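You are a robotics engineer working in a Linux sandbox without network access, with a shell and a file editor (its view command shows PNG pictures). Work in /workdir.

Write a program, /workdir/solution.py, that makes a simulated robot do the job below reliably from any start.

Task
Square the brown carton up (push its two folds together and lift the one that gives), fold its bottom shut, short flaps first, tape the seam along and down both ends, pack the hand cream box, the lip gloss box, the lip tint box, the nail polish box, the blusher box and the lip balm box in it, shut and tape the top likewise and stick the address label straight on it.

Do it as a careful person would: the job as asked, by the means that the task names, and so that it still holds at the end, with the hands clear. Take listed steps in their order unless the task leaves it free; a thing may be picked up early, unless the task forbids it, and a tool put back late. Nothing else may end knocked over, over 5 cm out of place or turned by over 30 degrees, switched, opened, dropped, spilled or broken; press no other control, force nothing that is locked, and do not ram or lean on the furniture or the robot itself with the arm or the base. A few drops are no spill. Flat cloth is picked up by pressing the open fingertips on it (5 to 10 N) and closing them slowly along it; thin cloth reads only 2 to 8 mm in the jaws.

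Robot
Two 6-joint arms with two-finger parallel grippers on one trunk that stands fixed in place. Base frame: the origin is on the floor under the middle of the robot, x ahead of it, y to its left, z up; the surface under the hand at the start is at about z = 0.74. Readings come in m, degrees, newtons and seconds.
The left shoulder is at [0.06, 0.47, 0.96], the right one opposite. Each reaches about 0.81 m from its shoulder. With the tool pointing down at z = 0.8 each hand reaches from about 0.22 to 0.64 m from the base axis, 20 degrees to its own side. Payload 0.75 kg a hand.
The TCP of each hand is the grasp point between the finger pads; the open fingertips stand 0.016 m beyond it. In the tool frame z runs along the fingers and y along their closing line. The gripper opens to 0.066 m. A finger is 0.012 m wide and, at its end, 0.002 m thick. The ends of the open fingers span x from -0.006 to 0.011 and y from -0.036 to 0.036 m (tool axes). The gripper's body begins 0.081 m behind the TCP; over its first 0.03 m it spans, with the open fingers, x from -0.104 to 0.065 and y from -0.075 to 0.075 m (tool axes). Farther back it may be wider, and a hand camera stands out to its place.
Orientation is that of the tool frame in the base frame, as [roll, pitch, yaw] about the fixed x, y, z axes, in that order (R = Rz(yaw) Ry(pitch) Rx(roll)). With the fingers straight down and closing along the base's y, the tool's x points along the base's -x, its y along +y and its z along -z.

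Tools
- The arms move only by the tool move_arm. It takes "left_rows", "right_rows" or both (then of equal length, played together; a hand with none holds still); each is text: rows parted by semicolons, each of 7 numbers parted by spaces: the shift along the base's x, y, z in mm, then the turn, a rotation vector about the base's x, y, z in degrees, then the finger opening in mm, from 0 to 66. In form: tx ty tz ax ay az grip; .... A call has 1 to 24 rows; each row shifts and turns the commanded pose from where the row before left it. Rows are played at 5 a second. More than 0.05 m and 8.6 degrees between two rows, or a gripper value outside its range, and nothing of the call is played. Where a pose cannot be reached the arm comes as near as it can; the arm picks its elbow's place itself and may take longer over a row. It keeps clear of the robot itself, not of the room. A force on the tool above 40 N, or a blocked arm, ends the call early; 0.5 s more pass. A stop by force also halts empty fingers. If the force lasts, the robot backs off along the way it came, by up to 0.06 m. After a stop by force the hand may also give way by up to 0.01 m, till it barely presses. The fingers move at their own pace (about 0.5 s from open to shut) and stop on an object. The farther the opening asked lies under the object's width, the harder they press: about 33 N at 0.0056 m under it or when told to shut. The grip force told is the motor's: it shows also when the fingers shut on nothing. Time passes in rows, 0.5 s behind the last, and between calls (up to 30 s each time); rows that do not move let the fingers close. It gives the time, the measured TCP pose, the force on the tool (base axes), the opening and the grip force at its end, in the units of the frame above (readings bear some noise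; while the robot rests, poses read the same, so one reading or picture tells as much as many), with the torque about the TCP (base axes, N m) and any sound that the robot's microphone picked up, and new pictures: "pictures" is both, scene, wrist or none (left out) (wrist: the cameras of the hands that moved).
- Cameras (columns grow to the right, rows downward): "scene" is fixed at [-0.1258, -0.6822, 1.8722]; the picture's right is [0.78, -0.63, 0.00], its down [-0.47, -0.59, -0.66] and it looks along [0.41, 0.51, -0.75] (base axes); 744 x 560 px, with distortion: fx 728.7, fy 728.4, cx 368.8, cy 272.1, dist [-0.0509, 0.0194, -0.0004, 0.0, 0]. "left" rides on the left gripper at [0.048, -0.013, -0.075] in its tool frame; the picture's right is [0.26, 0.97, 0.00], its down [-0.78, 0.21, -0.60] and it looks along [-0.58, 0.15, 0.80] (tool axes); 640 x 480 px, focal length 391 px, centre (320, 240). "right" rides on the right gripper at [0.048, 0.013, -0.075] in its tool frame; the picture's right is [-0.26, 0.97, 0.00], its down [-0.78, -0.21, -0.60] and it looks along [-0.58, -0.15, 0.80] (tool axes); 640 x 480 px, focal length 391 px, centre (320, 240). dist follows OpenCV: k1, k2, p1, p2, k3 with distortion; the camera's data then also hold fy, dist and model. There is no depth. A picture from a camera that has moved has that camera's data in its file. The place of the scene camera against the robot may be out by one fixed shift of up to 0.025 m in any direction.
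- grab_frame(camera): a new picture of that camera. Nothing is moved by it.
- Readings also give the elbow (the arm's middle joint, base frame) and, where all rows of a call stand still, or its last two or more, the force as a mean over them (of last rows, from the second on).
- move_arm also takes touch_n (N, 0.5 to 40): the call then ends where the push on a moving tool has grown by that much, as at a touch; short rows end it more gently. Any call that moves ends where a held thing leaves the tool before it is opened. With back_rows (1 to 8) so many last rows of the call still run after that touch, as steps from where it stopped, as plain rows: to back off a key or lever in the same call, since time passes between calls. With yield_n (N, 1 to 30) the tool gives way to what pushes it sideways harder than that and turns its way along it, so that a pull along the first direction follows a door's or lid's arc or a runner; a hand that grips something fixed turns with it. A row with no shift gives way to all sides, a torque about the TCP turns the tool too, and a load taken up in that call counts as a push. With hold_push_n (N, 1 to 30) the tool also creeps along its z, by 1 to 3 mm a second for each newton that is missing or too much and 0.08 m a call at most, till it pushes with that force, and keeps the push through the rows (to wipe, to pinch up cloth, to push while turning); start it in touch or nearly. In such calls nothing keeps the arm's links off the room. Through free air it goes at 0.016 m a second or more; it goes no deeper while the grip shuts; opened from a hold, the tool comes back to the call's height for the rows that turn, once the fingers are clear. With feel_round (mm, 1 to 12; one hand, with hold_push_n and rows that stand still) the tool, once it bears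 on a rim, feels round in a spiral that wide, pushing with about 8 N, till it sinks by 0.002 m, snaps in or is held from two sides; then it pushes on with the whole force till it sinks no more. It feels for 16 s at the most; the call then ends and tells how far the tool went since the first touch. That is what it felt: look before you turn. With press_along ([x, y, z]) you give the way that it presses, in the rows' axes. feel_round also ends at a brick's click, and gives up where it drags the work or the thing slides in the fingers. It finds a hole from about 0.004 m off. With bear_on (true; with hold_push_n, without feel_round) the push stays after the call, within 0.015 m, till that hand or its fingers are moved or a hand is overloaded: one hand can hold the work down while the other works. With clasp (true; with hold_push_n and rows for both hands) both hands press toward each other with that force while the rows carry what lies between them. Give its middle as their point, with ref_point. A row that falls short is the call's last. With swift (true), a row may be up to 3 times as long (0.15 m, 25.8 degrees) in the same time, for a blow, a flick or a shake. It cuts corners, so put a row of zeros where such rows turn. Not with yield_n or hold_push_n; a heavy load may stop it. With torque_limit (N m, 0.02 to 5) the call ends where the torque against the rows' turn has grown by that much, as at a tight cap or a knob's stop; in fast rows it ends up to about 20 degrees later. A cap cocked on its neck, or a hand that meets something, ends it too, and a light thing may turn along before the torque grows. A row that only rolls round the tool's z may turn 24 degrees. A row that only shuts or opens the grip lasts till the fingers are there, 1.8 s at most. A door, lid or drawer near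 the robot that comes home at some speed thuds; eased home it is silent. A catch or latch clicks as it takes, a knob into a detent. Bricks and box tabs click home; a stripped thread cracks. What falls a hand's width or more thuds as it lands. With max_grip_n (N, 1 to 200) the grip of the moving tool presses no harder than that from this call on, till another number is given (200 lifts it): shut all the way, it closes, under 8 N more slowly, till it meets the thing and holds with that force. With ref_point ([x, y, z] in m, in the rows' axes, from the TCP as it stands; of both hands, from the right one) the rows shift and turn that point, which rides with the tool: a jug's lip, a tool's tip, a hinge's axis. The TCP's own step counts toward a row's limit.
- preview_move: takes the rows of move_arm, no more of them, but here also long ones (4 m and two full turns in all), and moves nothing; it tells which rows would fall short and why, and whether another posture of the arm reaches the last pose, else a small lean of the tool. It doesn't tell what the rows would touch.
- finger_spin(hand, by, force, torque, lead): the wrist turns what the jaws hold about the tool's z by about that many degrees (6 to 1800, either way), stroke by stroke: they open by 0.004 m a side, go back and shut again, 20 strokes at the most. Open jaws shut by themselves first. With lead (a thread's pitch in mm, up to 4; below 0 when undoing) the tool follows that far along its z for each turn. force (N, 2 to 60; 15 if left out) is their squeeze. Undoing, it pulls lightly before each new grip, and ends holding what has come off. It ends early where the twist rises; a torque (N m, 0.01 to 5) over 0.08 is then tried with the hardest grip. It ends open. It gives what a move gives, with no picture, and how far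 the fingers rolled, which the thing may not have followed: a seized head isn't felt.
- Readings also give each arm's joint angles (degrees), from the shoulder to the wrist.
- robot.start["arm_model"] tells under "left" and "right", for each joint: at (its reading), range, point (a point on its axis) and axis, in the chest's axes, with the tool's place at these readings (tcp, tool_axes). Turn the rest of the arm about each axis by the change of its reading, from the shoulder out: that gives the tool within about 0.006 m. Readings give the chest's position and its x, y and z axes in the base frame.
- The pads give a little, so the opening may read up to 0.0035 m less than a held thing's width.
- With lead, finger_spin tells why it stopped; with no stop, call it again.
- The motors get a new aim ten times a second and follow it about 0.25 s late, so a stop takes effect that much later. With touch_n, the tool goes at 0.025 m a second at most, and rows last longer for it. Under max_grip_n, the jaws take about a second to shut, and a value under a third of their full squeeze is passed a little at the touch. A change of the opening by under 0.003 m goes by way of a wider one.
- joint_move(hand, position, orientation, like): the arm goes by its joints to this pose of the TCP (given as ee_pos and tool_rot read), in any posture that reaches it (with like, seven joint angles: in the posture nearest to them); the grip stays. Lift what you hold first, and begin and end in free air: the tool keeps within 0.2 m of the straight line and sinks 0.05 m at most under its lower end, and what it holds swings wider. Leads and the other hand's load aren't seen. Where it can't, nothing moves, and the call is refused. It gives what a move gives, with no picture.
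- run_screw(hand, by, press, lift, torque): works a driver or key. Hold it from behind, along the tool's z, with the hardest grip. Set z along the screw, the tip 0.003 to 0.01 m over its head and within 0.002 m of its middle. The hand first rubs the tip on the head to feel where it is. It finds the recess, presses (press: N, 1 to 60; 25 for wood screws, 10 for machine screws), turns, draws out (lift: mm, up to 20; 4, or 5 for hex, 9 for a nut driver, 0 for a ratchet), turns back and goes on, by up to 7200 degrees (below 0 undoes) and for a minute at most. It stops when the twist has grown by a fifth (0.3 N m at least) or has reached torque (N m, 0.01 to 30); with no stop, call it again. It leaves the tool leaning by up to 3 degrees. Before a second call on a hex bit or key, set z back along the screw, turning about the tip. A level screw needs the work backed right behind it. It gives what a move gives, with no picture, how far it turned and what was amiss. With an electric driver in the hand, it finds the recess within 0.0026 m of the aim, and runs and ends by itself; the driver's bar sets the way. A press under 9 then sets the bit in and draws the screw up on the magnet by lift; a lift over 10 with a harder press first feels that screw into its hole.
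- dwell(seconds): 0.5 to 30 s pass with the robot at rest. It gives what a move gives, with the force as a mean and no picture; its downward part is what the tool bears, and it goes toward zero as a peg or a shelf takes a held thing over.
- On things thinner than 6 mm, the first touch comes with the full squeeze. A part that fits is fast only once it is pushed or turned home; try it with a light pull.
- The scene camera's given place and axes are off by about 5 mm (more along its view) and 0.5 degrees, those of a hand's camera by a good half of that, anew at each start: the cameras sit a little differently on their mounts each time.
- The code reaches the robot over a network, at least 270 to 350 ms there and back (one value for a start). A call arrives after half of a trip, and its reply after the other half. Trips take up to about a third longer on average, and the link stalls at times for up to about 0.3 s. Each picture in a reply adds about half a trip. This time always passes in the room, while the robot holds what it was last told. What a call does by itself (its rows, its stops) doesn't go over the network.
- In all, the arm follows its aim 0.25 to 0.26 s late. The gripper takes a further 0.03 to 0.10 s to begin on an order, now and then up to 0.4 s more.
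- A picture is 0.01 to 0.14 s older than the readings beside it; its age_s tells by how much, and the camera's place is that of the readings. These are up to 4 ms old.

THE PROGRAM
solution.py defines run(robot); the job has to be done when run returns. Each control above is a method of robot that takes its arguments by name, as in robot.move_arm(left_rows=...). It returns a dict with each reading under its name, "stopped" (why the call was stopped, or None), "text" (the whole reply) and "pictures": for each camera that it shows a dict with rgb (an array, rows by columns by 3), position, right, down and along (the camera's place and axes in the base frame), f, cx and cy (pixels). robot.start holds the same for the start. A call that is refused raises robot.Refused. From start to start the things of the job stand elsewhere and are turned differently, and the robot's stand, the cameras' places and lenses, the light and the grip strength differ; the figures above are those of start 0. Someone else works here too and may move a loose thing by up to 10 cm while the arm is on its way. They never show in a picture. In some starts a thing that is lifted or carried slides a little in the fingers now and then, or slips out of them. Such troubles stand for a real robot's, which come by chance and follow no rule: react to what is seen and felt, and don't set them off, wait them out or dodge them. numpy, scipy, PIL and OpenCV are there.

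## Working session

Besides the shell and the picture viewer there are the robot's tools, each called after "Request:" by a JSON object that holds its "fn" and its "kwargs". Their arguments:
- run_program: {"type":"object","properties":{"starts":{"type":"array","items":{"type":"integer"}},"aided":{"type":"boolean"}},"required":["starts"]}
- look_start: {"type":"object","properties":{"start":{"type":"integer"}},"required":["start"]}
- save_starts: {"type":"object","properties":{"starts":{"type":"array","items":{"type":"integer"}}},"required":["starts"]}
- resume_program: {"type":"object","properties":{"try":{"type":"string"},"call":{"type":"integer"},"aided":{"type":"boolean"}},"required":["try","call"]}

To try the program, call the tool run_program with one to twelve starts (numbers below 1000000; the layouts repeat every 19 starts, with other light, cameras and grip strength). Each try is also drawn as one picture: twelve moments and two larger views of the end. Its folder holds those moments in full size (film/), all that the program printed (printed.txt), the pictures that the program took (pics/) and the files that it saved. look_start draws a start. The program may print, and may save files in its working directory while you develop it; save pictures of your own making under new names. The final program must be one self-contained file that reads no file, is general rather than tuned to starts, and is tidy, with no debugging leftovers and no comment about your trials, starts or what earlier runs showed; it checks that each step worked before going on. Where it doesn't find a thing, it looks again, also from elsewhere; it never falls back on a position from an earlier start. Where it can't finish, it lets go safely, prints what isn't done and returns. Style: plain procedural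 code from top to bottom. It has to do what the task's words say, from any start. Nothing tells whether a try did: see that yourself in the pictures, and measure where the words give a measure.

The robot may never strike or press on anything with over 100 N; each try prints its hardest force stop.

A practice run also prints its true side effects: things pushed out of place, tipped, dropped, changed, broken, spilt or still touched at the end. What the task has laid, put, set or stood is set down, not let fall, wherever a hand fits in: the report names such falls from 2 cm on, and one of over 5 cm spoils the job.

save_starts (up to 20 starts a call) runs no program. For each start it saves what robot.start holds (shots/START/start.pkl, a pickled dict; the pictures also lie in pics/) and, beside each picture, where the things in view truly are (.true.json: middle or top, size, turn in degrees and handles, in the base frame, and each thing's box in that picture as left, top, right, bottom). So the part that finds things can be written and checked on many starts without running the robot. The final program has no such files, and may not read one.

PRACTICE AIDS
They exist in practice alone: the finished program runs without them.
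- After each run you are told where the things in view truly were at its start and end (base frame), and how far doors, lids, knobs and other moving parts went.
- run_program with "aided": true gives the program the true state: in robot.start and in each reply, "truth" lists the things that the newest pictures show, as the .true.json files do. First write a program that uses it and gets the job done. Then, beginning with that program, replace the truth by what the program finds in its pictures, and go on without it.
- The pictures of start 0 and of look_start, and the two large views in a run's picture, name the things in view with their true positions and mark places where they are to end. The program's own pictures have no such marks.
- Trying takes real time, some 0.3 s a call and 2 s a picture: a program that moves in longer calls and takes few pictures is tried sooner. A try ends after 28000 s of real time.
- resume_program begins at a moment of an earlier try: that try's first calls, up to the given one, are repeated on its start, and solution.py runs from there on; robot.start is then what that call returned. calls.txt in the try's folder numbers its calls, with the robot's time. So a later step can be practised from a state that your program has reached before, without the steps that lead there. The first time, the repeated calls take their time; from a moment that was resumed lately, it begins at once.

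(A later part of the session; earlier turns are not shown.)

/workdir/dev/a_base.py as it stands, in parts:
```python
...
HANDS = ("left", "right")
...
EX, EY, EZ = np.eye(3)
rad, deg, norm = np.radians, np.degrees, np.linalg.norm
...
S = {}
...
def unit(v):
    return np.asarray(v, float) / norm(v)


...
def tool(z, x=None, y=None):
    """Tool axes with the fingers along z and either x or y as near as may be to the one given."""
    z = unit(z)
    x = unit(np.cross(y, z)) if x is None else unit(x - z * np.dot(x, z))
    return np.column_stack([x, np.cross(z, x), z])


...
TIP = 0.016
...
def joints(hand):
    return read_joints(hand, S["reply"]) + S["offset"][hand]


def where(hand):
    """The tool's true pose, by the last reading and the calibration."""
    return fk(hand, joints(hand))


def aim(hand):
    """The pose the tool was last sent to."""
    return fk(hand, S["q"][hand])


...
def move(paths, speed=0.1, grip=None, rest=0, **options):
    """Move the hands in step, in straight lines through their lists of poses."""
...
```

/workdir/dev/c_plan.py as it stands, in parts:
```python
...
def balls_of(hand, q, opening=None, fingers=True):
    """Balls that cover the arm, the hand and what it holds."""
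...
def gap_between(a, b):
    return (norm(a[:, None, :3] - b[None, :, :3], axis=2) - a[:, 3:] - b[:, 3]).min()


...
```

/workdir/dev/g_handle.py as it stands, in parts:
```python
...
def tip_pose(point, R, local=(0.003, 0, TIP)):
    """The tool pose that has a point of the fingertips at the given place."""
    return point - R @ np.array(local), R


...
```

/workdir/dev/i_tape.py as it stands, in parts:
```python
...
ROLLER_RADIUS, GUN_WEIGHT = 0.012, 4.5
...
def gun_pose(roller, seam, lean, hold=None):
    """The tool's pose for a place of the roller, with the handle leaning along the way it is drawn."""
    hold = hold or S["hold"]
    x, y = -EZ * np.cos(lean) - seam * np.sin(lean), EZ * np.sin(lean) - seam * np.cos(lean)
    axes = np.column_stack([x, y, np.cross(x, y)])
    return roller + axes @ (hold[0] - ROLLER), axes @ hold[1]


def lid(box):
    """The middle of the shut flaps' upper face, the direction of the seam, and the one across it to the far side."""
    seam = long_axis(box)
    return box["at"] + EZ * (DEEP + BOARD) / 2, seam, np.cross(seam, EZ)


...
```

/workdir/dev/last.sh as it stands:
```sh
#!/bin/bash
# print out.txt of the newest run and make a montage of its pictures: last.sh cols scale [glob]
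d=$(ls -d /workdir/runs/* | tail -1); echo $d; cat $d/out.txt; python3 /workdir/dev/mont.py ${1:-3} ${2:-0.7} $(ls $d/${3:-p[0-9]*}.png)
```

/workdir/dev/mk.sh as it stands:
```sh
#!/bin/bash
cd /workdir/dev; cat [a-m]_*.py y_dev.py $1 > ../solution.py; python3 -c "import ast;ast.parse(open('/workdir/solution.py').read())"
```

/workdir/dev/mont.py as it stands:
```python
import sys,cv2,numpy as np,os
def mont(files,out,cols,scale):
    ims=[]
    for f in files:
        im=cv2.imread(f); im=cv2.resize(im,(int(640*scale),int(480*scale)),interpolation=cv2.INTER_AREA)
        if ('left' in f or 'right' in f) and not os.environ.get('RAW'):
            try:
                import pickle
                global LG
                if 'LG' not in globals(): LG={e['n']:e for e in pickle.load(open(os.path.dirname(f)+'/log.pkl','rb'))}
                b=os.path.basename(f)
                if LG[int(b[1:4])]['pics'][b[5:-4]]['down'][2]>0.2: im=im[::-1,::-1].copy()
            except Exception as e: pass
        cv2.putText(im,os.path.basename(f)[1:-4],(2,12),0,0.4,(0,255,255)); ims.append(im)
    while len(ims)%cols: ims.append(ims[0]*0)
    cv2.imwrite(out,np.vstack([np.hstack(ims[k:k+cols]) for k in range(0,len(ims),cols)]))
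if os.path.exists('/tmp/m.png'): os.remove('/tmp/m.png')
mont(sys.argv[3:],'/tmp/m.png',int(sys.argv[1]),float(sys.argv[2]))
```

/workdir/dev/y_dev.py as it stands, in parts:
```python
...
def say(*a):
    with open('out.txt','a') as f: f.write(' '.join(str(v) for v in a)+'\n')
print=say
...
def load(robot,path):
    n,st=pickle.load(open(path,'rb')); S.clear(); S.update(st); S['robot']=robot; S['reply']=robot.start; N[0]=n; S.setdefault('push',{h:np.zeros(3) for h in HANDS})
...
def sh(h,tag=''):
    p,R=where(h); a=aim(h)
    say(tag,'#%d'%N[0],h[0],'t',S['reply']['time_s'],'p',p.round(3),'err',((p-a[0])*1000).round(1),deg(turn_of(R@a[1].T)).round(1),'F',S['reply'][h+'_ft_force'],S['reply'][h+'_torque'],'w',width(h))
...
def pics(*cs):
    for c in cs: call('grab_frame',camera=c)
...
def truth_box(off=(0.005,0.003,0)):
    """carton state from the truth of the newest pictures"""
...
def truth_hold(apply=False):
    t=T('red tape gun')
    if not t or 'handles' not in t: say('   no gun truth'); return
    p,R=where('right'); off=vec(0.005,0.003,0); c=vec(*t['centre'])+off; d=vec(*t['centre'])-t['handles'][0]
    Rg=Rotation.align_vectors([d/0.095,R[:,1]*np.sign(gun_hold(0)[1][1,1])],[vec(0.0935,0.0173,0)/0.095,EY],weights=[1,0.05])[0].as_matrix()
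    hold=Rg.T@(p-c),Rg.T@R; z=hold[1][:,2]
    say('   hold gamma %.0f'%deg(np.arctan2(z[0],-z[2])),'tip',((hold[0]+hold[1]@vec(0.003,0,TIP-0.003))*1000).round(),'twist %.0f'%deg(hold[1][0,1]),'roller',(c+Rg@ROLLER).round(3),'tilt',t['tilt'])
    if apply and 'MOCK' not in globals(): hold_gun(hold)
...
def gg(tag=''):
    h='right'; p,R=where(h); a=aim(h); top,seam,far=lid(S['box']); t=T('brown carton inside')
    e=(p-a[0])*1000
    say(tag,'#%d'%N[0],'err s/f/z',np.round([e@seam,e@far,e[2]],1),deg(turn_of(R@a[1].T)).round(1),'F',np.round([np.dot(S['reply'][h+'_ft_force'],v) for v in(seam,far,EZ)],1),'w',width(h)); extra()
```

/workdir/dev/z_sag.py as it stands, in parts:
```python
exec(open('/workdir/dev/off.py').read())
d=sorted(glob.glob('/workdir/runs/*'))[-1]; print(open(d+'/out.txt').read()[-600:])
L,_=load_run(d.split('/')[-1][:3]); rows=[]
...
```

View /tmp/m.png

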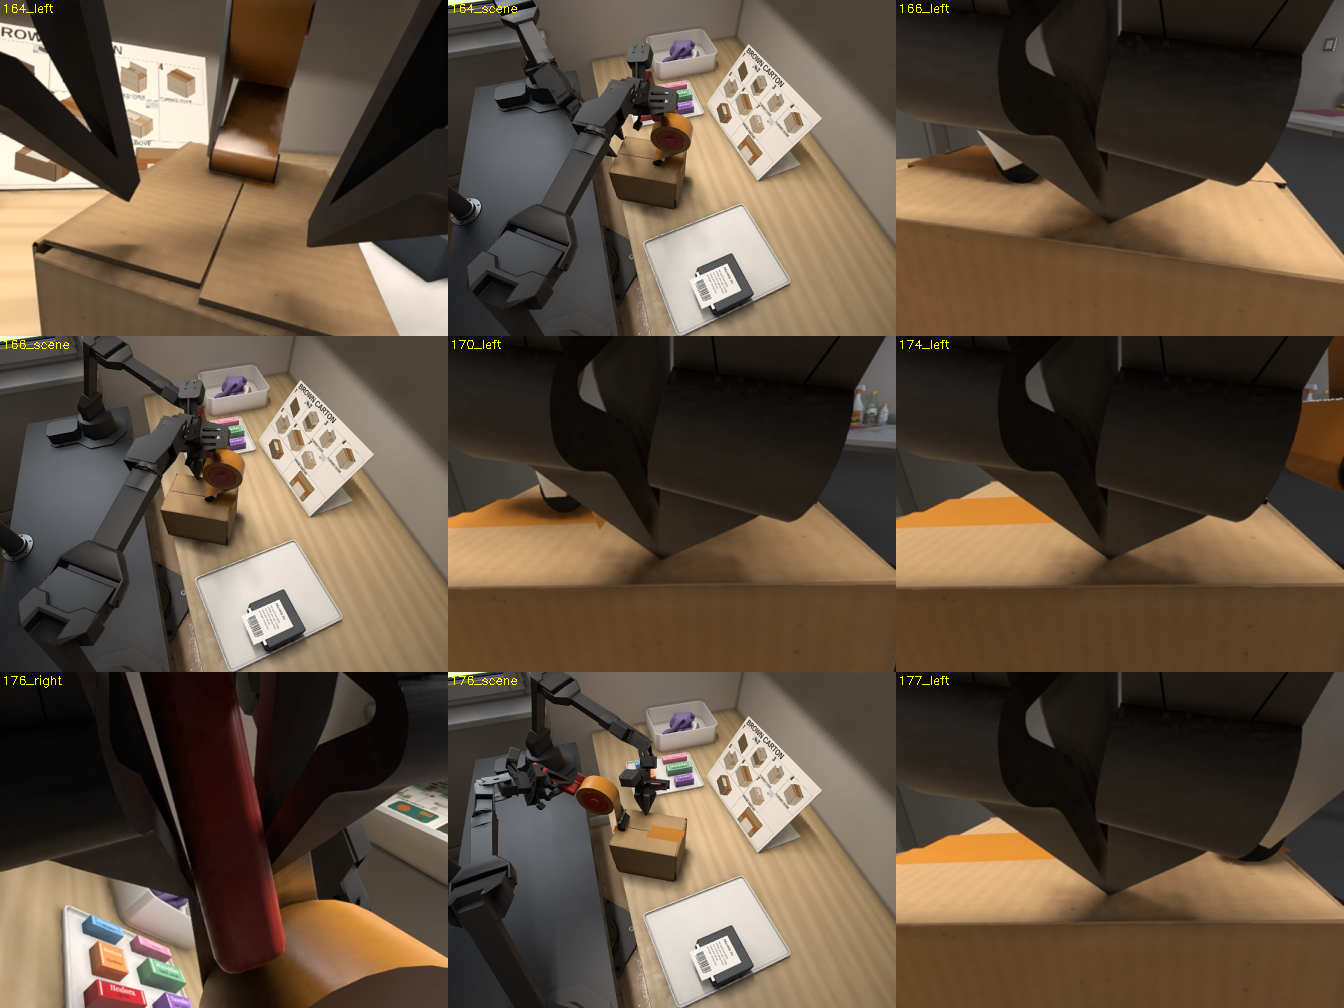

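```bash
cd /workdir/dev; cat off.py; tail -16 /workdir/runs/035_start11/calls.txt | cut -c1-200; python3 - <<'E'
from off import *
import pickle
L=pickle.load(open('/workdir/runs/035_start11/log.pkl','rb'))
for e in L:
    if e['name']!='move_arm': continue
    S.update(pickle.loads(e['S'])); S['reply']=e['r']
    b={h:balls_of(h,joints(h)) for h in HANDS}
    a,c=b['left'],b['right']; D=norm(a[:,None,:3]-c[None,:,:3],axis=2)-a[:,3:]-c[:,3]; i,j=np.unravel_index(D.argmin(),D.shape)
    print(e['n'],'gap %.3f'%D.min(),i,j,len(c),a[i].round(3),c[j].round(3),'Lerr',((where('left')[0]-aim('left')[0])*1000).round(1),e['r']['left_ft_force'], deg(joints('right')).round())
E
cd /workdir/runs/035_start11; ls film; python3 -c "
import cv2,numpy as np
a=cv2.imread('p176_scene.png')[130:310,180:430]; a=cv2.resize(a,None,fx=4,fy=4,interpolation=cv2.INTER_CUBIC)
b=cv2.imread('p174_left.png')[60:330,480:]; b=cv2.resize(b,(427,720))
cv2.imwrite('/tmp/m.png',np.hstack([a,b]))"
```

```text
import pickle,json,time,sys,glob
for f in sorted(glob.glob("/workdir/dev/[a-m]_*.py")): exec(open(f).read())
np.set_printoptions(precision=4,suppress=True,linewidth=200)
class Fake:
    def __init__(s,st): s.start=st
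def start(s):
    st=pickle.load(open(f'/workdir/shots/{s}/start.pkl','rb')); begin(Fake(st)); return st
def draw_boxes(shot,boxes,cam=None,col=(0,255,0),im=None):
    cam=cam or camera(shot); im=shot['rgb'].copy() if im is None else im
    i,l,a=edge_samples(boxes[2],0.004); P=on_boxes(boxes,i,l); k=(first_hit(boxes,cam['at'],P)>0.995)&((P-cam['at'])@cam['axes'][:,2]>0.02)
    for u in project(cam,P[k]):
        x,y=int(round(u[0])),int(round(u[1]))
        if 0<=x<im.shape[1] and 0<=y<im.shape[0]: im[y,x]=col
    return im
def sheet(ims,cols=3,size=(640,480),out='/tmp/m.png'):
    ims=[cv2.resize(i,size,interpolation=cv2.INTER_AREA) for i in ims]
    while len(ims)%cols: ims.append(ims[0]*0)
    cv2.imwrite(out,np.vstack([np.hstack(ims[k:k+cols]) for k in range(0,len(ims),cols)])[...,::-1])
def load_run(run):
    """log entries by call number, with a function to rebuild shots"""
    d=glob.glob('/workdir/runs/%s*'%run)[0]; L={e['n']:e for e in pickle.load(open(d+'/log.pkl','rb'))}
    def shot(n,c):
        e=L[n]; S['offset']=e['offset']; S['mount']=e['mount']
        pic=dict(e['pics'][c],rgb=cv2.imread('%s/p%03d_%s.png'%(d,n,c))[...,::-1].copy())
        S['reply']=dict(e['r'],pictures={c:pic})
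        return shot_of(c,S['reply'])
    return L,shot
162 401.2 s grab_frame
163 401.8 s grab_frame
164 403.4 s move_arm
165 409.3 s move_arm
166 411.1 s move_arm
167 414.4 s move_arm
168 417.5 s move_arm
169 418.8 s move_arm
170 419.2 s grab_frame
171 425.0 s move_arm
172 426.2 s move_arm
173 428.0 s move_arm
174 428.4 s grab_frame
175 430.0 s move_arm
176 431.7 s move_arm
177 432.4 s grab_frame
164 gap 0.043 7 4 32 [0.298 0.029 1.103 0.03 ] [ 0.31  -0.033  1.175  0.023] Lerr [ 3.  -0.1 -2.7] [4.1, -10.5, -2.4] [ 54.  16.  68.  -2.  55. -12.]
165 gap 0.035 4 22 32 [0.442 0.079 1.025 0.023] [ 0.429 -0.038  1.033  0.06 ] Lerr [0.5 1.  1.2] [-9.5, 7.0, -0.7] [ 54.  15.  68.  -2.  55. -12.]
166 gap 0.034 4 22 32 [0.44  0.076 1.007 0.023] [ 0.429 -0.039  1.032  0.06 ] Lerr [-0.   1.8  0.8] [-0.3, 3.5, 17.8] [ 54.  15.  68.  -2.  55. -12.]
167 gap 0.009 7 22 32 [0.343 0.049 1.074 0.03 ] [ 0.393 -0.027  1.037  0.06 ] Lerr [-2.1 -0.9  0.4] [-2.8, 3.6, 15.9] [ 65.  14.  72. -22.  55.   3.]
168 gap 0.012 7 22 32 [0.336 0.056 1.072 0.03 ] [ 0.384 -0.03   1.047  0.06 ] Lerr [-1.5  1.8  0.4] [-8.1, 13.8, 15.4] [ 73.  17.  70. -41.  62.  16.]
169 gap 0.012 7 12 32 [0.335 0.058 1.072 0.03 ] [0.339 0.018 1.1   0.006] Lerr [-1.   2.9  1. ] [3.2, -1.5, 4.3] [ 73.  18.  70. -43.  63.  18.]
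171 gap 0.023 7 22 32 [0.337 0.058 1.073 0.03 ] [0.227 0.063 1.047 0.06 ] Lerr [0.9 4.  1.3] [2.3, -0.2, 0.9] [ 98.  33.  56. -60.  77.  22.]
172 gap 0.028 7 22 32 [0.337 0.058 1.073 0.03 ] [0.222 0.067 1.047 0.06 ] Lerr [1.  4.  1.3] [2.5, -0.6, 2.1] [ 98.  34.  54. -60.  78.  21.]
173 gap 0.039 7 22 32 [0.337 0.058 1.073 0.03 ] [0.215 0.073 1.035 0.06 ] Lerr [1.  4.  1.4] [1.8, -0.6, 1.3] [100.  38.  53. -64.  80.  23.]
175 gap 0.016 7 22 32 [0.337 0.058 1.073 0.03 ] [0.243 0.063 1.024 0.06 ] Lerr [1.  3.9 1.4] [2.4, -1.7, 1.1] [ 97.  37.  57. -66.  78.  24.]
176 gap 0.018 7 22 32 [0.337 0.058 1.073 0.03 ] [0.246 0.064 1.015 0.06 ] Lerr [0.9 3.9 1.3] [1.9, 0.1, 1.0] [ 97.  37.  60. -68.  76.  25.]
00_383s.png
01_383s.png
02_402s.png
03_402s.png
04_403s.png
05_403s.png
06_411s.png
07_411s.png
08_432s.png
09_432s.png
10_433s.png
11_433s.png
```

View /tmp/m.png

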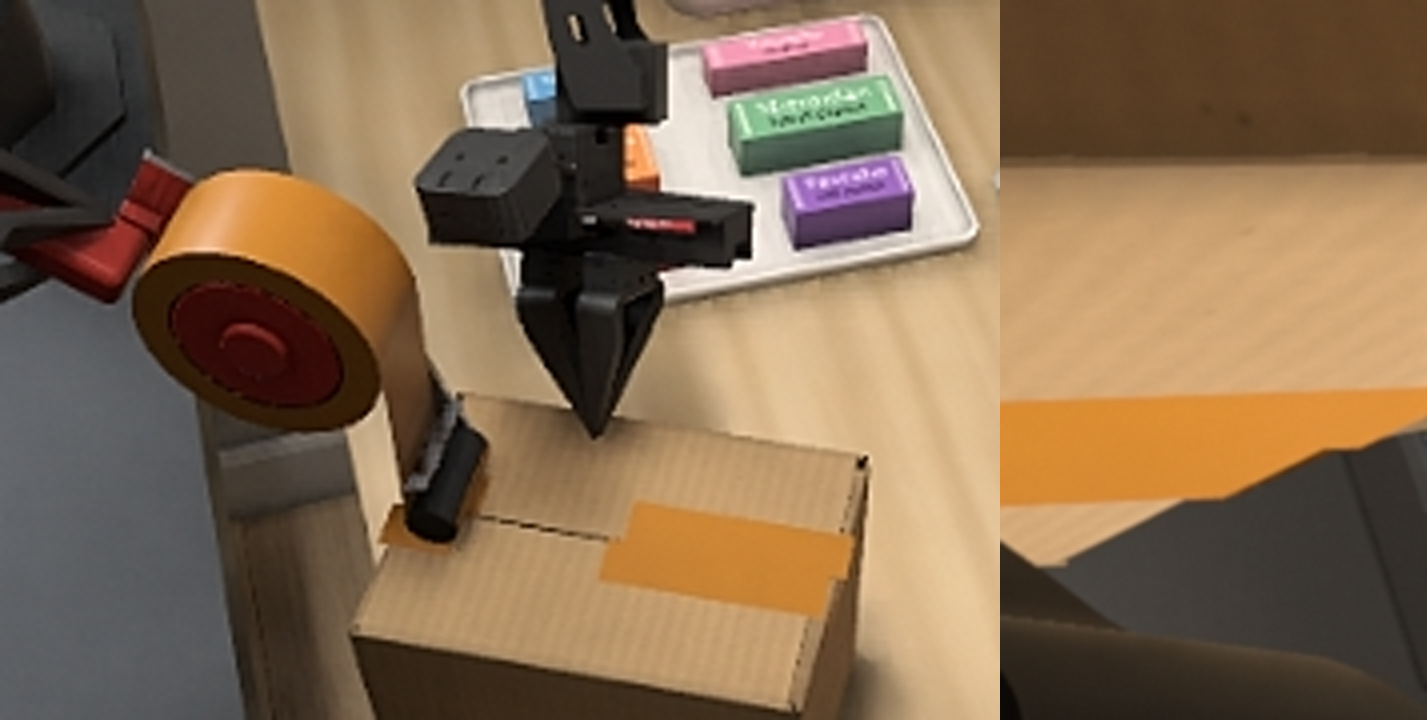

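```bash
cd /workdir/dev; cat > x22.py <<'E'
RESUME=('034_start11',163)
def main():
    top,seam,far=lid(S['box']); W=GUN_WEIGHT*EZ
    def g(s,h,a,f,speed=0.04,**o):
        S['push']['right']=W+f[0]*seam-f[1]*EZ
        move({'right':[gun_pose(top+seam*s+EZ*h,seam,rad(a))]},speed,**o); gg('%.3f %.3f'%(s,h)); say('   gap %.3f'%gap_between(*[balls_of(k,joints(k)) for k in HANDS]))
    S['push']['left']=np.zeros(3)
    p,R=aim('left'); lean=rad(42)
    R2=tool(-EZ*np.cos(lean)-unit(far+0.1*seam)*np.sin(lean),x=unit(seam-0.6*far))
    pt=top+far*0.060+seam*0.02
    move({'left':[(p+0.03*EZ+0.02*seam,R)]},0.08)
    move({'left':[tip_pose(pt+0.035*EZ+0.05*seam+0.02*far,R2),tip_pose(pt+0.02*EZ,R2)]},0.08,grip={'left':0})
    S['push']['left']=-14*EZ
    move({'left':[tip_pose(pt,R2,(0.008,0,TIP))]},0.04,rest=2,pictures='both'); sh('left'); truth_box()
    g(0.0,0.012,15,(2,8)); g(0.04,0.012,25,(2,8)); truth_hold(); truth_box()
    g(0.08,0.012,40,(2,8)); pics('scene'); truth_hold()
    g(0.11,0.012,50,(2,4)); truth_hold()
    g(0.122,0.0,54,(2,1)); pics('scene'); truth_hold(); truth_box()
    g(0.118,-0.015,54,(0,2)); truth_hold()
    g(0.115,-0.04,54,(-2,2),pictures='both'); truth_hold(); truth_box(); pics('left')
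E
./mk.sh x22.py; timeout 100 python3 mock.py | grep -v "box\|hold"
```

```text
0.000 0.012 #167 err s/f/z [10.9  0.4 -5.2] [-0.4  0.7  1. ] F [0. 0. 0.] w 0.0
   gap 0.016
0.040 0.012 #168 err s/f/z [11.1 -0.9 -5.4] [-0.4  0.7  1. ] F [0. 0. 0.] w 0.0
   gap 0.026
0.080 0.012 #169 err s/f/z [11.2 -2.4 -5.7] [-0.5  0.6  1.1] F [0. 0. 0.] w 0.0
   gap 0.052
0.110 0.012 #171 err s/f/z [10.2 -3.   0.5] [0.1 0.1 1.1] F [0. 0. 0.] w 0.0
   gap 0.074
0.122 0.000 #172 err s/f/z [ 9.6 -2.9  5.4] [ 0.6 -0.3  1.1] F [0. 0. 0.] w 0.0
   gap 0.082
0.118 -0.015 #174 err s/f/z [-0.4  0.4  4.2] [ 0.4 -0.3  0. ] F [0. 0. 0.] w 0.0
   gap 0.068
0.115 -0.040 #175 err s/f/z [-10.6   3.6   4.2] [ 0.3 -0.4 -1.1] F [0. 0. 0.] w 0.0
   gap 0.057
CKPT end call 176 t 24.6
```

```bash
cd /workdir/dev; sed -i 's/lean=rad(42)/lean=rad(50)/; s/x=unit(seam-0.6\*far)/x=unit(0.3*seam-far)/; s/(0.008,0,TIP))\]},0.04/(-0.002,0,TIP))]},0.04/' x22.py; ./mk.sh x22.py; timeout 100 python3 mock.py | grep -v "box\|hold\|err"
```

```text
   gap 0.032
   gap 0.031
   gap 0.044
   gap 0.072
   gap 0.083
   gap 0.070
   gap 0.059
CKPT end call 176 t 26.0
```

Request:
{"fn": "resume_program", "kwargs": {"try": "034_start11", "call": 163, "aided": true}}

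```text
start 11: the program ran to its end; ended at 429 s after 13 calls; force stops 0; side effects: pc gun is still touched; pc carton back bottom is still touched; picture: runs/036_start11/film.png
truly, at the start (base frame, m): brown carton middle [0.466, 0.104, 0.742], turned -91.0 degrees; hand cream box middle [0.587, 0.385, 0.762], turned -92.0 degrees; brown carton inside top [0.424, 0.105, 0.813], turned -91.0 degrees; lip gloss box middle [0.589, 0.46, 0.758], turned -92.0 degrees; lip tint box middle [0.445, 0.313, 0.759], turned -92.0 degrees; nail polish box middle [0.585, 0.31, 0.762], turned -92.0 degrees; blusher box middle [0.447, 0.388, 0.757], turned -92.0 degrees; lip balm box middle [0.449, 0.463, 0.758], turned -92.0 degrees; address label middle [0.441, -0.398, 0.82], turned -84.0 degrees; brown carton back bottom flap middle [0.379, -0.034, 0.751], turned to 0.0 degrees (shut 90.0, open 0.0); brown carton front bottom flap middle [0.382, 0.106, 0.742], turned to 0.0 degrees (shut 90.0, open 0.0); brown carton right bottom flap middle [0.382, -0.064, 0.744], turned to -0.0 degrees (shut 90.0, open 0.0); brown carton left bottom flap middle [0.387, 0.136, 0.748], turned to 0.0 degrees (shut 90.0, open 0.0); brown carton back wall middle [0.463, -0.036, 0.751], turned to 178.0 degrees (shut 90.0, open 0.0); brown carton right wall middle [0.462, -0.067, 0.744], turned to 2.0 degrees (shut 90.0, open 0.0); brown carton left wall middle [0.467, 0.134, 0.748], turned to 2.0 degrees (shut 90.0, open 0.0)
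truly, at the end (base frame, m): brown carton middle [0.326, -0.074, 0.859], turned -28.0 degrees; hand cream box middle [0.587, 0.385, 0.762], turned -92.0 degrees; brown carton inside top [0.36, -0.011, 0.901], turned -28.0 degrees; lip gloss box middle [0.589, 0.46, 0.758], turned -92.0 degrees; lip tint box middle [0.445, 0.313, 0.759], turned -92.0 degrees; nail polish box middle [0.585, 0.31, 0.762], turned -92.0 degrees; blusher box middle [0.447, 0.388, 0.757], turned -92.0 degrees; lip balm box middle [0.449, 0.463, 0.758], turned -92.0 degrees; address label middle [0.441, -0.398, 0.82], turned -84.0 degrees; brown carton back bottom flap middle [0.382, 0.018, 0.907], turned to 90.3 degrees (shut 90.0, open 0.0); brown carton back wall middle [0.399, 0.05, 0.859], turned to 92.8 degrees (shut 90.0, open 0.0); red tape gun middle [0.19, 0.081, 0.991], turned -29.0 degrees; brown carton left bottom flap middle [0.303, 0.017, 0.903], turned to 90.2 degrees (shut 90.0, open 0.0); brown carton front bottom flap middle [0.343, -0.043, 0.907], turned to 90.2 degrees (shut 90.0, open 0.0); brown carton right bottom flap middle [0.422, -0.042, 0.903], turned to 91.1 degrees (shut 90.0, open 0.0); brown carton left wall middle [0.273, 0.035, 0.859], turned to 87.2 degrees (shut 90.0, open 0.0)
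truly, parts that move: brown carton back bottom flap turns from 90 (shut) to 0 (open) degrees: 0 at the start, 0 to 90.4 on the way, 90.3 at the end; brown carton front bottom flap turns from 90 (shut) to 0 (open) degrees: 0 at the start, 0 to 90.3 on the way, 90.2 at the end; brown carton right bottom flap turns from 90 (shut) to 0 (open) degrees: -0 at the start, -0 to 91.1 on the way, 91.1 at the end; brown carton left bottom flap turns from 90 (shut) to 0 (open) degrees: 0 at the start, 0 to 90.2 on the way, 90.2 at the end; brown carton back wall turns from 90 (shut) to 0 (open) degrees: 178 at the start, 92.8 to 178 on the way, 92.8 at the end; brown carton right wall turns from 90 (shut) to 0 (open) degrees: 2 at the start, 2 to 2 on the way, 2 at the end; brown carton left wall turns from 90 (shut) to 0 (open) degrees: 2 at the start, 2 to 87.2 on the way, 87.2 at the end
```

```bash
cd /workdir/dev; ./last.sh 3 0.7
```

```text
/workdir/runs/036_start11
 #166 l t 410.9 p [0.383 0.064 0.921] err [1.6 0.2 0.8] [-0.2 -0.4  0. ] F [4.1, -0.5, 16.0] [0.01, 0.1, -0.24] w 0.0
   box [ 0.368 -0.009  0.859] X [ 0.89 -0.47 -0.  ] Y [-0.  0. -1.] shear 87 flaps [90. 91. 90. 90.  1.  0.  0. -0.] rms 0.7
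[167] heard: rip
0.000 0.012 #167 err s/f/z [ 9.5  2.1 -1.4] [0.1 0.2 0.9] F [ 0.2 10.9  4.8] w 0.0214
   gap 0.022
[168] heard: rip, rip
0.040 0.012 #168 err s/f/z [ 7.9  0.2 -3.1] [-0.8 -0.2  1.3] F [ -3.7 -11.6  -4.8] w 0.0214
   gap 0.026
   hold gamma 49 tip [-43. -17. -13.] twist 0 roller [0.329 0.009 0.921] tilt 89
   box [ 0.368 -0.009  0.859] X [ 0.89 -0.47  0.  ] Y [ 0.  0. -1.] shear 87 flaps [90. 91. 90. 90.  1.  0.  0. -0.] rms 0.7
[169] heard: rip
0.080 0.012 #169 err s/f/z [ 9.4 -2.5 -4.5] [-1.   0.1  1.6] F [ -7.7 -13.   -4.2] w 0.0214
   gap 0.039
   hold gamma 49 tip [-43. -18. -12.] twist 1 roller [0.291 0.03  0.92 ] tilt 89
0.110 0.012 #171 err s/f/z [11.9 -2.7 -5.8] [0.7 1.2 0.7] F [-12.2 -14.9  -8.4] w 0.0214
   gap 0.071
   hold gamma 49 tip [-42. -19. -11.] twist 0 roller [0.259 0.048 0.916] tilt 90
0.122 0.000 #172 err s/f/z [10.6 -4.  -1.3] [1.2 0.9 0.6] F [-12.3 -15.   -8. ] w 0.0214
   gap 0.085
   hold gamma 49 tip [-42. -19. -11.] twist 0 roller [0.249 0.053 0.909] tilt 91
   box [ 0.368 -0.009  0.859] X [ 0.89 -0.47  0.  ] Y [ 0.  0. -1.] shear 87 flaps [90. 91. 90. 90.  1.  0.  0. -0.] rms 0.7
0.118 -0.015 #174 err s/f/z [-0.9  1.4 -2.2] [ 0.8  0.8 -0.7] F [ 8.5  9.3 -2.3] w 0.0214
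   gap 0.071
   hold gamma 49 tip [-42. -18. -11.] twist 1 roller [0.262 0.048 0.893] tilt 90
0.115 -0.040 #175 err s/f/z [-3.9  1.3 -1.9] [ 1.3  1.2 -1.3] F [ 4.5  2.2 -0.3] w 0.0214
   gap 0.072
   hold gamma 49 tip [-43. -18. -11.] twist 1 roller [0.265 0.044 0.865] tilt 91
   box [ 0.368 -0.009  0.859] X [ 0.89 -0.47  0.  ] Y [ 0.  0. -1.] shear 87 flaps [90. 91. 90. 90.  1.  0.  0. -0.] rms 0.7
CKPT end call 176 t 428.0
```

View /tmp/m.png

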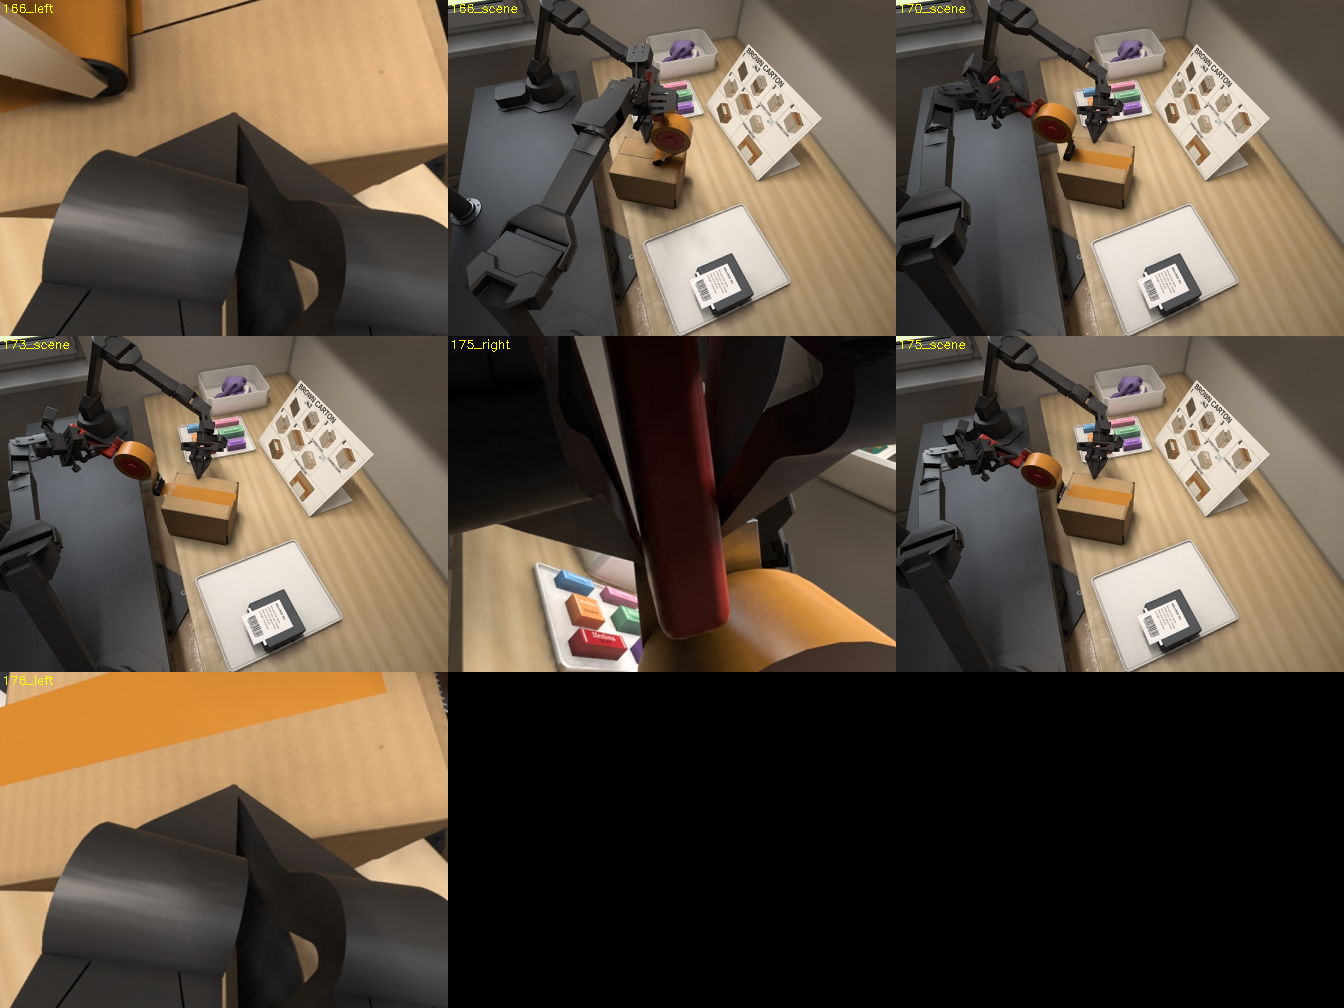

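```bash
cd /workdir/runs/036_start11; python3 -c "
import cv2,numpy as np
a=[cv2.resize(cv2.imread(f)[190:310,220:410],None,fx=4.5,fy=4.5,interpolation=cv2.INTER_CUBIC) for f in ('p173_scene.png','p175_scene.png')]
cv2.imwrite('/tmp/m.png',np.hstack(a))"
```

```text
(no output)
```

View /tmp/m.png

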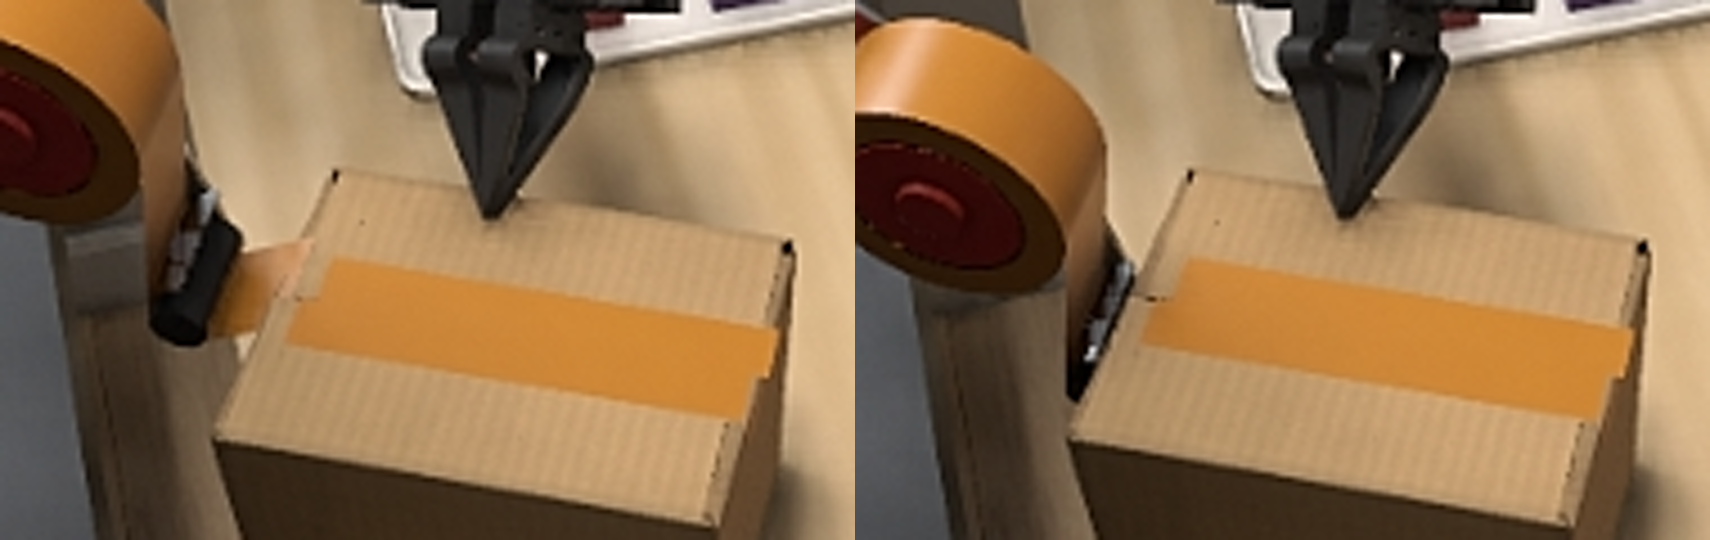

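View /workdir/runs/036_start11/film.png

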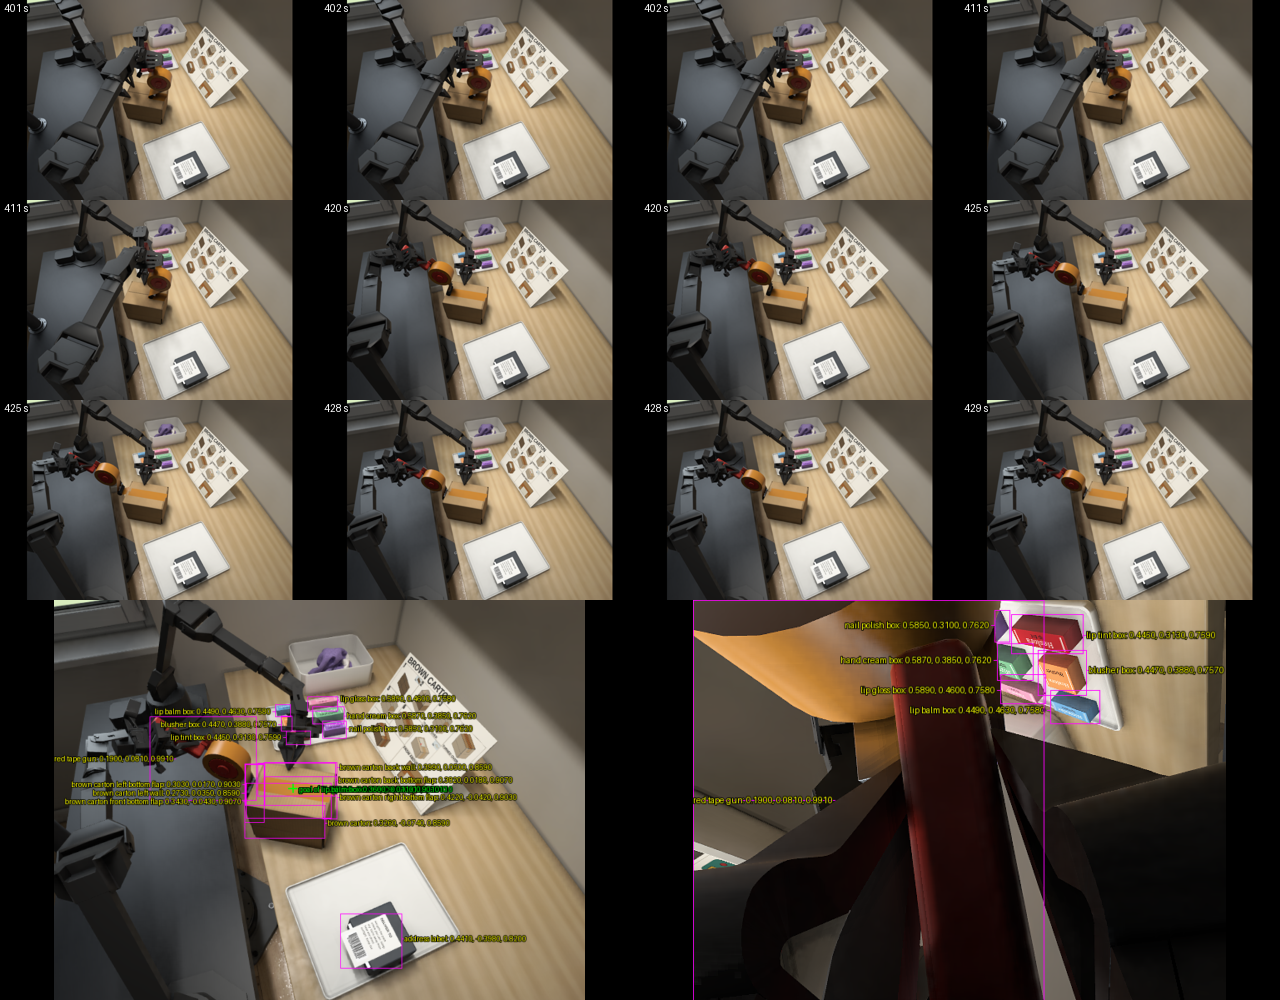

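```bash
cd /workdir/dev
cat > x23.py <<'E'
RESUME=('036_start11',169)
def main():
    top,seam,far=lid(S['box']); W=GUN_WEIGHT*EZ
    def g(s,h,a,f,speed=0.03,**o):
        S['push']['right']=W+f[0]*seam-f[1]*EZ
        move({'right':[gun_pose(top+seam*s+EZ*h,seam,rad(a))]},speed,**o); gg('%.3f %.3f %d'%(s,h,a))
    g(0.10,0.012,50,(0,10)); truth_hold()
    g(0.112,0.012,54,(0,10)); truth_hold()
    g(0.115,-0.002,54,(0,2)); truth_hold()
    g(0.115,-0.004,54,(-7,2)); pics('scene'); truth_hold(); truth_box()
    g(0.115,-0.025,54,(-7,1)); truth_hold()
    g(0.115,-0.05,54,(-7,1)); pics('scene'); truth_hold(); truth_box()
    for a in (46,38,30,22): g(0.115,-0.05,a,(-7,0)); truth_hold()
    pics('scene')
    g(0.15,-0.05,30,(0,0)); pics('scene'); truth_hold()
    g(0.16,0.03,30,(0,0)); pics('scene'); truth_hold(); truth_box()
E
./mk.sh x23.py; timeout 100 python3 mock.py | grep -v "box\|hold"
```

```text
0.100 0.012 50 #170 err s/f/z [ 1.2 -0.7 -8.6] [-0.9  0.7 -0.1] F [0. 0. 0.] w 0.0
0.112 0.012 54 #171 err s/f/z [ 1.1 -0.7 -8.8] [-0.9  0.7 -0. ] F [0. 0. 0.] w 0.0
0.115 -0.002 54 #172 err s/f/z [-0.5  0.3  4.1] [ 0.4 -0.3  0. ] F [0. 0. 0.] w 0.0
0.115 -0.004 54 #173 err s/f/z [-36.7  10.2   5.3] [ 0.2 -0.8 -3.9] F [0. 0. 0.] w 0.0
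0.115 -0.025 54 #175 err s/f/z [-36.8  10.5   6.6] [ 0.3 -0.9 -3.9] F [0. 0. 0.] w 0.0
0.115 -0.050 54 #176 err s/f/z [-36.6  10.6   6.2] [ 0.3 -0.8 -3.8] F [0. 0. 0.] w 0.0
0.115 -0.050 46 #178 err s/f/z [-37.1   9.6   7.9] [ 0.4 -1.1 -3.8] F [0. 0. 0.] w 0.0
0.115 -0.050 38 #179 err s/f/z [-37.3   8.2   7.8] [ 0.3 -1.1 -3.7] F [0. 0. 0.] w 0.0
0.115 -0.050 30 #180 err s/f/z [-37.4   6.7   7.6] [ 0.3 -1.2 -3.7] F [0. 0. 0.] w 0.0
0.115 -0.050 22 #181 err s/f/z [-37.3   5.2   7.4] [ 0.3 -1.2 -3.6] F [0. 0. 0.] w 0.0
0.150 -0.050 30 #183 err s/f/z [-0.6  1.   6.9] [ 0.7 -0.5  0.1] F [0. 0. 0.] w 0.0
0.160 0.030 30 #185 err s/f/z [-1.3  0.1  7. ] [ 0.8 -0.5 -0. ] F [0. 0. 0.] w 0.0
CKPT end call 186 t 26.2
```

Request:
{"fn": "resume_program", "kwargs": {"try": "036_start11", "call": 169, "aided": true}}

```text
start 11: the program ran to its end; ended at 448 s after 17 calls; force stops 0; side effects: pc gun is still touched; pc carton back bottom is still touched; picture: runs/037_start11/film.png
truly, at the start (base frame, m): brown carton middle [0.466, 0.104, 0.742], turned -91.0 degrees; hand cream box middle [0.587, 0.385, 0.762], turned -92.0 degrees; brown carton inside top [0.424, 0.105, 0.813], turned -91.0 degrees; lip gloss box middle [0.589, 0.46, 0.758], turned -92.0 degrees; lip tint box middle [0.445, 0.313, 0.759], turned -92.0 degrees; nail polish box middle [0.585, 0.31, 0.762], turned -92.0 degrees; blusher box middle [0.447, 0.388, 0.757], turned -92.0 degrees; lip balm box middle [0.449, 0.463, 0.758], turned -92.0 degrees; address label middle [0.441, -0.398, 0.82], turned -84.0 degrees; brown carton back bottom flap middle [0.379, -0.034, 0.751], turned to 0.0 degrees (shut 90.0, open 0.0); brown carton front bottom flap middle [0.382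, 0.106, 0.742], turned to 0.0 degrees (shut 90.0, open 0.0); brown carton right bottom flap middle [0.382, -0.064, 0.744], turned to -0.0 degrees (shut 90.0, open 0.0); brown carton left bottom flap middle [0.387, 0.136, 0.748], turned to 0.0 degrees (shut 90.0, open 0.0); brown carton back wall middle [0.463, -0.036, 0.751], turned to 178.0 degrees (shut 90.0, open 0.0); brown carton right wall middle [0.462, -0.067, 0.744], turned to 2.0 degrees (shut 90.0, open 0.0); brown carton left wall middle [0.467, 0.134, 0.748], turned to 2.0 degrees (shut 90.0, open 0.0)
truly, at the end (base frame, m): brown carton middle [0.327, -0.074, 0.859], turned -28.0 degrees; hand cream box middle [0.587, 0.385, 0.762], turned -92.0 degrees; brown carton inside top [0.36, -0.011, 0.901], turned -28.0 degrees; lip gloss box middle [0.589, 0.46, 0.758], turned -92.0 degrees; lip tint box middle [0.445, 0.313, 0.759], turned -92.0 degrees; nail polish box middle [0.585, 0.31, 0.762], turned -92.0 degrees; blusher box middle [0.447, 0.388, 0.757], turned -92.0 degrees; lip balm box middle [0.449, 0.463, 0.758], turned -92.0 degrees; address label middle [0.441, -0.398, 0.82], turned -84.0 degrees; brown carton back bottom flap middle [0.383, 0.018, 0.907], turned to 90.3 degrees (shut 90.0, open 0.0); brown carton back wall middle [0.399, 0.05, 0.859], turned to 92.7 degrees (shut 90.0, open 0.0); brown carton left bottom flap middle [0.304, 0.017, 0.903], turned to 90.2 degrees (shut 90.0, open 0.0); red tape gun middle [0.199, 0.076, 1.087], turned -29.0 degrees; brown carton front bottom flap middle [0.343, -0.043, 0.907], turned to 90.1 degrees (shut 90.0, open 0.0); brown carton right bottom flap middle [0.422, -0.042, 0.903], turned to 91.1 degrees (shut 90.0, open 0.0); brown carton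 left wall middle [0.273, 0.035, 0.859], turned to 87.3 degrees (shut 90.0, open 0.0)
truly, parts that move: brown carton back bottom flap turns from 90 (shut) to 0 (open) degrees: 0 at the start, 0 to 90.4 on the way, 90.3 at the end; brown carton front bottom flap turns from 90 (shut) to 0 (open) degrees: 0 at the start, 0 to 90.3 on the way, 90.1 at the end; brown carton right bottom flap turns from 90 (shut) to 0 (open) degrees: -0 at the start, -0 to 91.1 on the way, 91.1 at the end; brown carton left bottom flap turns from 90 (shut) to 0 (open) degrees: 0 at the start, 0 to 90.2 on the way, 90.2 at the end; brown carton back wall turns from 90 (shut) to 0 (open) degrees: 178 at the start, 92.7 to 178 on the way, 92.7 at the end; brown carton right wall turns from 90 (shut) to 0 (open) degrees: 2 at the start, 2 to 2 on the way, 2 at the end; brown carton left wall turns from 90 (shut) to 0 (open) degrees: 2 at the start, 2 to 87.3 on the way, 87.3 at the end
```

```bash
cd /workdir/dev; cat > crop.py <<'E'
import cv2,numpy as np,sys,glob
# crop.py glob x0 y0 x1 y1 scale cols   (latest run)
d=sorted(glob.glob('/workdir/runs/*'))[-1]; g=sys.argv[1]; x0,y0,x1,y1=map(int,sys.argv[2:6]); s=float(sys.argv[6]); c=int(sys.argv[7])
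ims=[]
for f in sorted(glob.glob(g if g.startswith('/') else d+'/'+g)):
    a=cv2.resize(cv2.imread(f)[y0:y1,x0:x1],None,fx=s,fy=s,interpolation=cv2.INTER_CUBIC); cv2.putText(a,f.split('/')[-1][:-4],(2,12),0,0.45,(0,255,255)); ims.append(a)
while len(ims)%c: ims.append(ims[0]*0)
cv2.imwrite('/tmp/m.png',np.vstack([np.hstack(ims[k:k+c]) for k in range(0,len(ims),c)]))
E
cat $(ls -d /workdir/runs/* | tail -1)/out.txt; python3 crop.py 'p*scene.png' 200 170 410 310 2.4 3
```

```text
[170] heard: rip
0.100 0.012 50 #170 err s/f/z [-2.3  0.3 -6.9] [-1.7  0.2  0.4] F [-10.4 -13.8  -3.1] w 0.0214
   hold gamma 49 tip [-42. -19. -12.] twist 0 roller [0.284 0.033 0.92 ] tilt 89
0.112 0.012 54 #171 err s/f/z [  1.6  -2.4 -14.9] [-0.5  1.9 -0.7] F [-11.6 -14.8  -7.5] w 0.0214
   hold gamma 49 tip [-43. -19. -11.] twist 0 roller [0.263 0.039 0.907] tilt 89
0.115 -0.002 54 #172 err s/f/z [-0.5  0.1 -0.6] [ 1.1  0.7 -0.6] F [1.5 1.9 1.1] w 0.0214
   hold gamma 49 tip [-43. -18. -11.] twist 1 roller [0.264 0.046 0.906] tilt 91
[173] heard: rip
0.115 -0.004 54 #173 err s/f/z [-14.4   5.2  -0.9] [ 2.5  1.1 -2.7] F [ 7.8  4.1 -0.8] w 0.0226
   hold gamma 49 tip [-44. -19. -12.] twist 4 roller [0.27  0.049 0.893] tilt 92
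   box [ 0.368 -0.009  0.859] X [ 0.89 -0.47  0.  ] Y [ 0.  0. -1.] shear 87 flaps [90. 91. 90. 90.  1.  0.  0. -0.] rms 0.7
0.115 -0.025 54 #175 err s/f/z [-15.4   4.4   1.7] [ 2.5  1.4 -3.1] F [5.3 1.1 0.5] w 0.0224
   hold gamma 49 tip [-44. -18. -11.] twist 4 roller [0.269 0.048 0.874] tilt 91
0.115 -0.050 54 #176 err s/f/z [-16.4   5.3   1.6] [ 2.6  1.5 -3.4] F [5.3 1.2 2. ] w 0.0224
   hold gamma 50 tip [-43. -18. -11.] twist 4 roller [0.27  0.049 0.849] tilt 92
   box [ 0.368 -0.009  0.859] X [ 0.88 -0.47 -0.  ] Y [ 0.  0. -1.] shear 87 flaps [90. 91. 90. 90.  1.  0.  0. -0.] rms 0.7
0.115 -0.050 46 #178 err s/f/z [-15.9   5.4  -4.7] [ 2.1  0.9 -3.5] F [15.5 16.  -4.2] w 0.0223
   hold gamma 50 tip [-43. -18. -11.] twist 5 roller [0.27  0.05  0.846] tilt 92
[179] heard: snap
0.115 -0.050 38 #179 err s/f/z [-11.6   4.2  -0.6] [ 2.3  0.7 -2.7] F [14.4 16.3 -0.9] w 0.0223
   hold gamma 48 tip [-43. -17. -12.] twist 5 roller [0.263 0.051 0.851] tilt 91
0.115 -0.050 30 #180 err s/f/z [-7.3  3.4  3. ] [ 2.6  0.9 -2.9] F [14.  15.   1.6] w 0.0223
   hold gamma 48 tip [-44. -18. -12.] twist 5 roller [0.259 0.053 0.857] tilt 91
0.115 -0.050 22 #181 err s/f/z [-5.8  3.8  7.9] [ 3.2  1.3 -3. ] F [11.7 12.7  3.6] w 0.0223
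   hold gamma 47 tip [-44. -17. -12.] twist 5 roller [0.252 0.057 0.863] tilt 91
0.150 -0.050 30 #183 err s/f/z [-0.8  0.4 -0.3] [ 0.6  0.4 -0.2] F [ -8.4 -14.   -7.8] w 0.0221
   hold gamma 49 tip [-43. -18. -11.] twist 3 roller [0.231 0.064 0.857] tilt 90
0.160 0.030 30 #185 err s/f/z [-0.6 -0.3  1.5] [ 0.6  0.5 -0.2] F [-10.8 -16.6 -13.3] w 0.0221
   hold gamma 49 tip [-44. -18. -11.] twist 3 roller [0.221 0.069 0.938] tilt 90
   box [ 0.368 -0.009  0.859] X [ 0.89 -0.46  0.  ] Y [ 0.  0. -1.] shear 87 flaps [90. 91. 90. 90.  1.  0.  0. -0.] rms 0.6
CKPT end call 186 t 446.9
```

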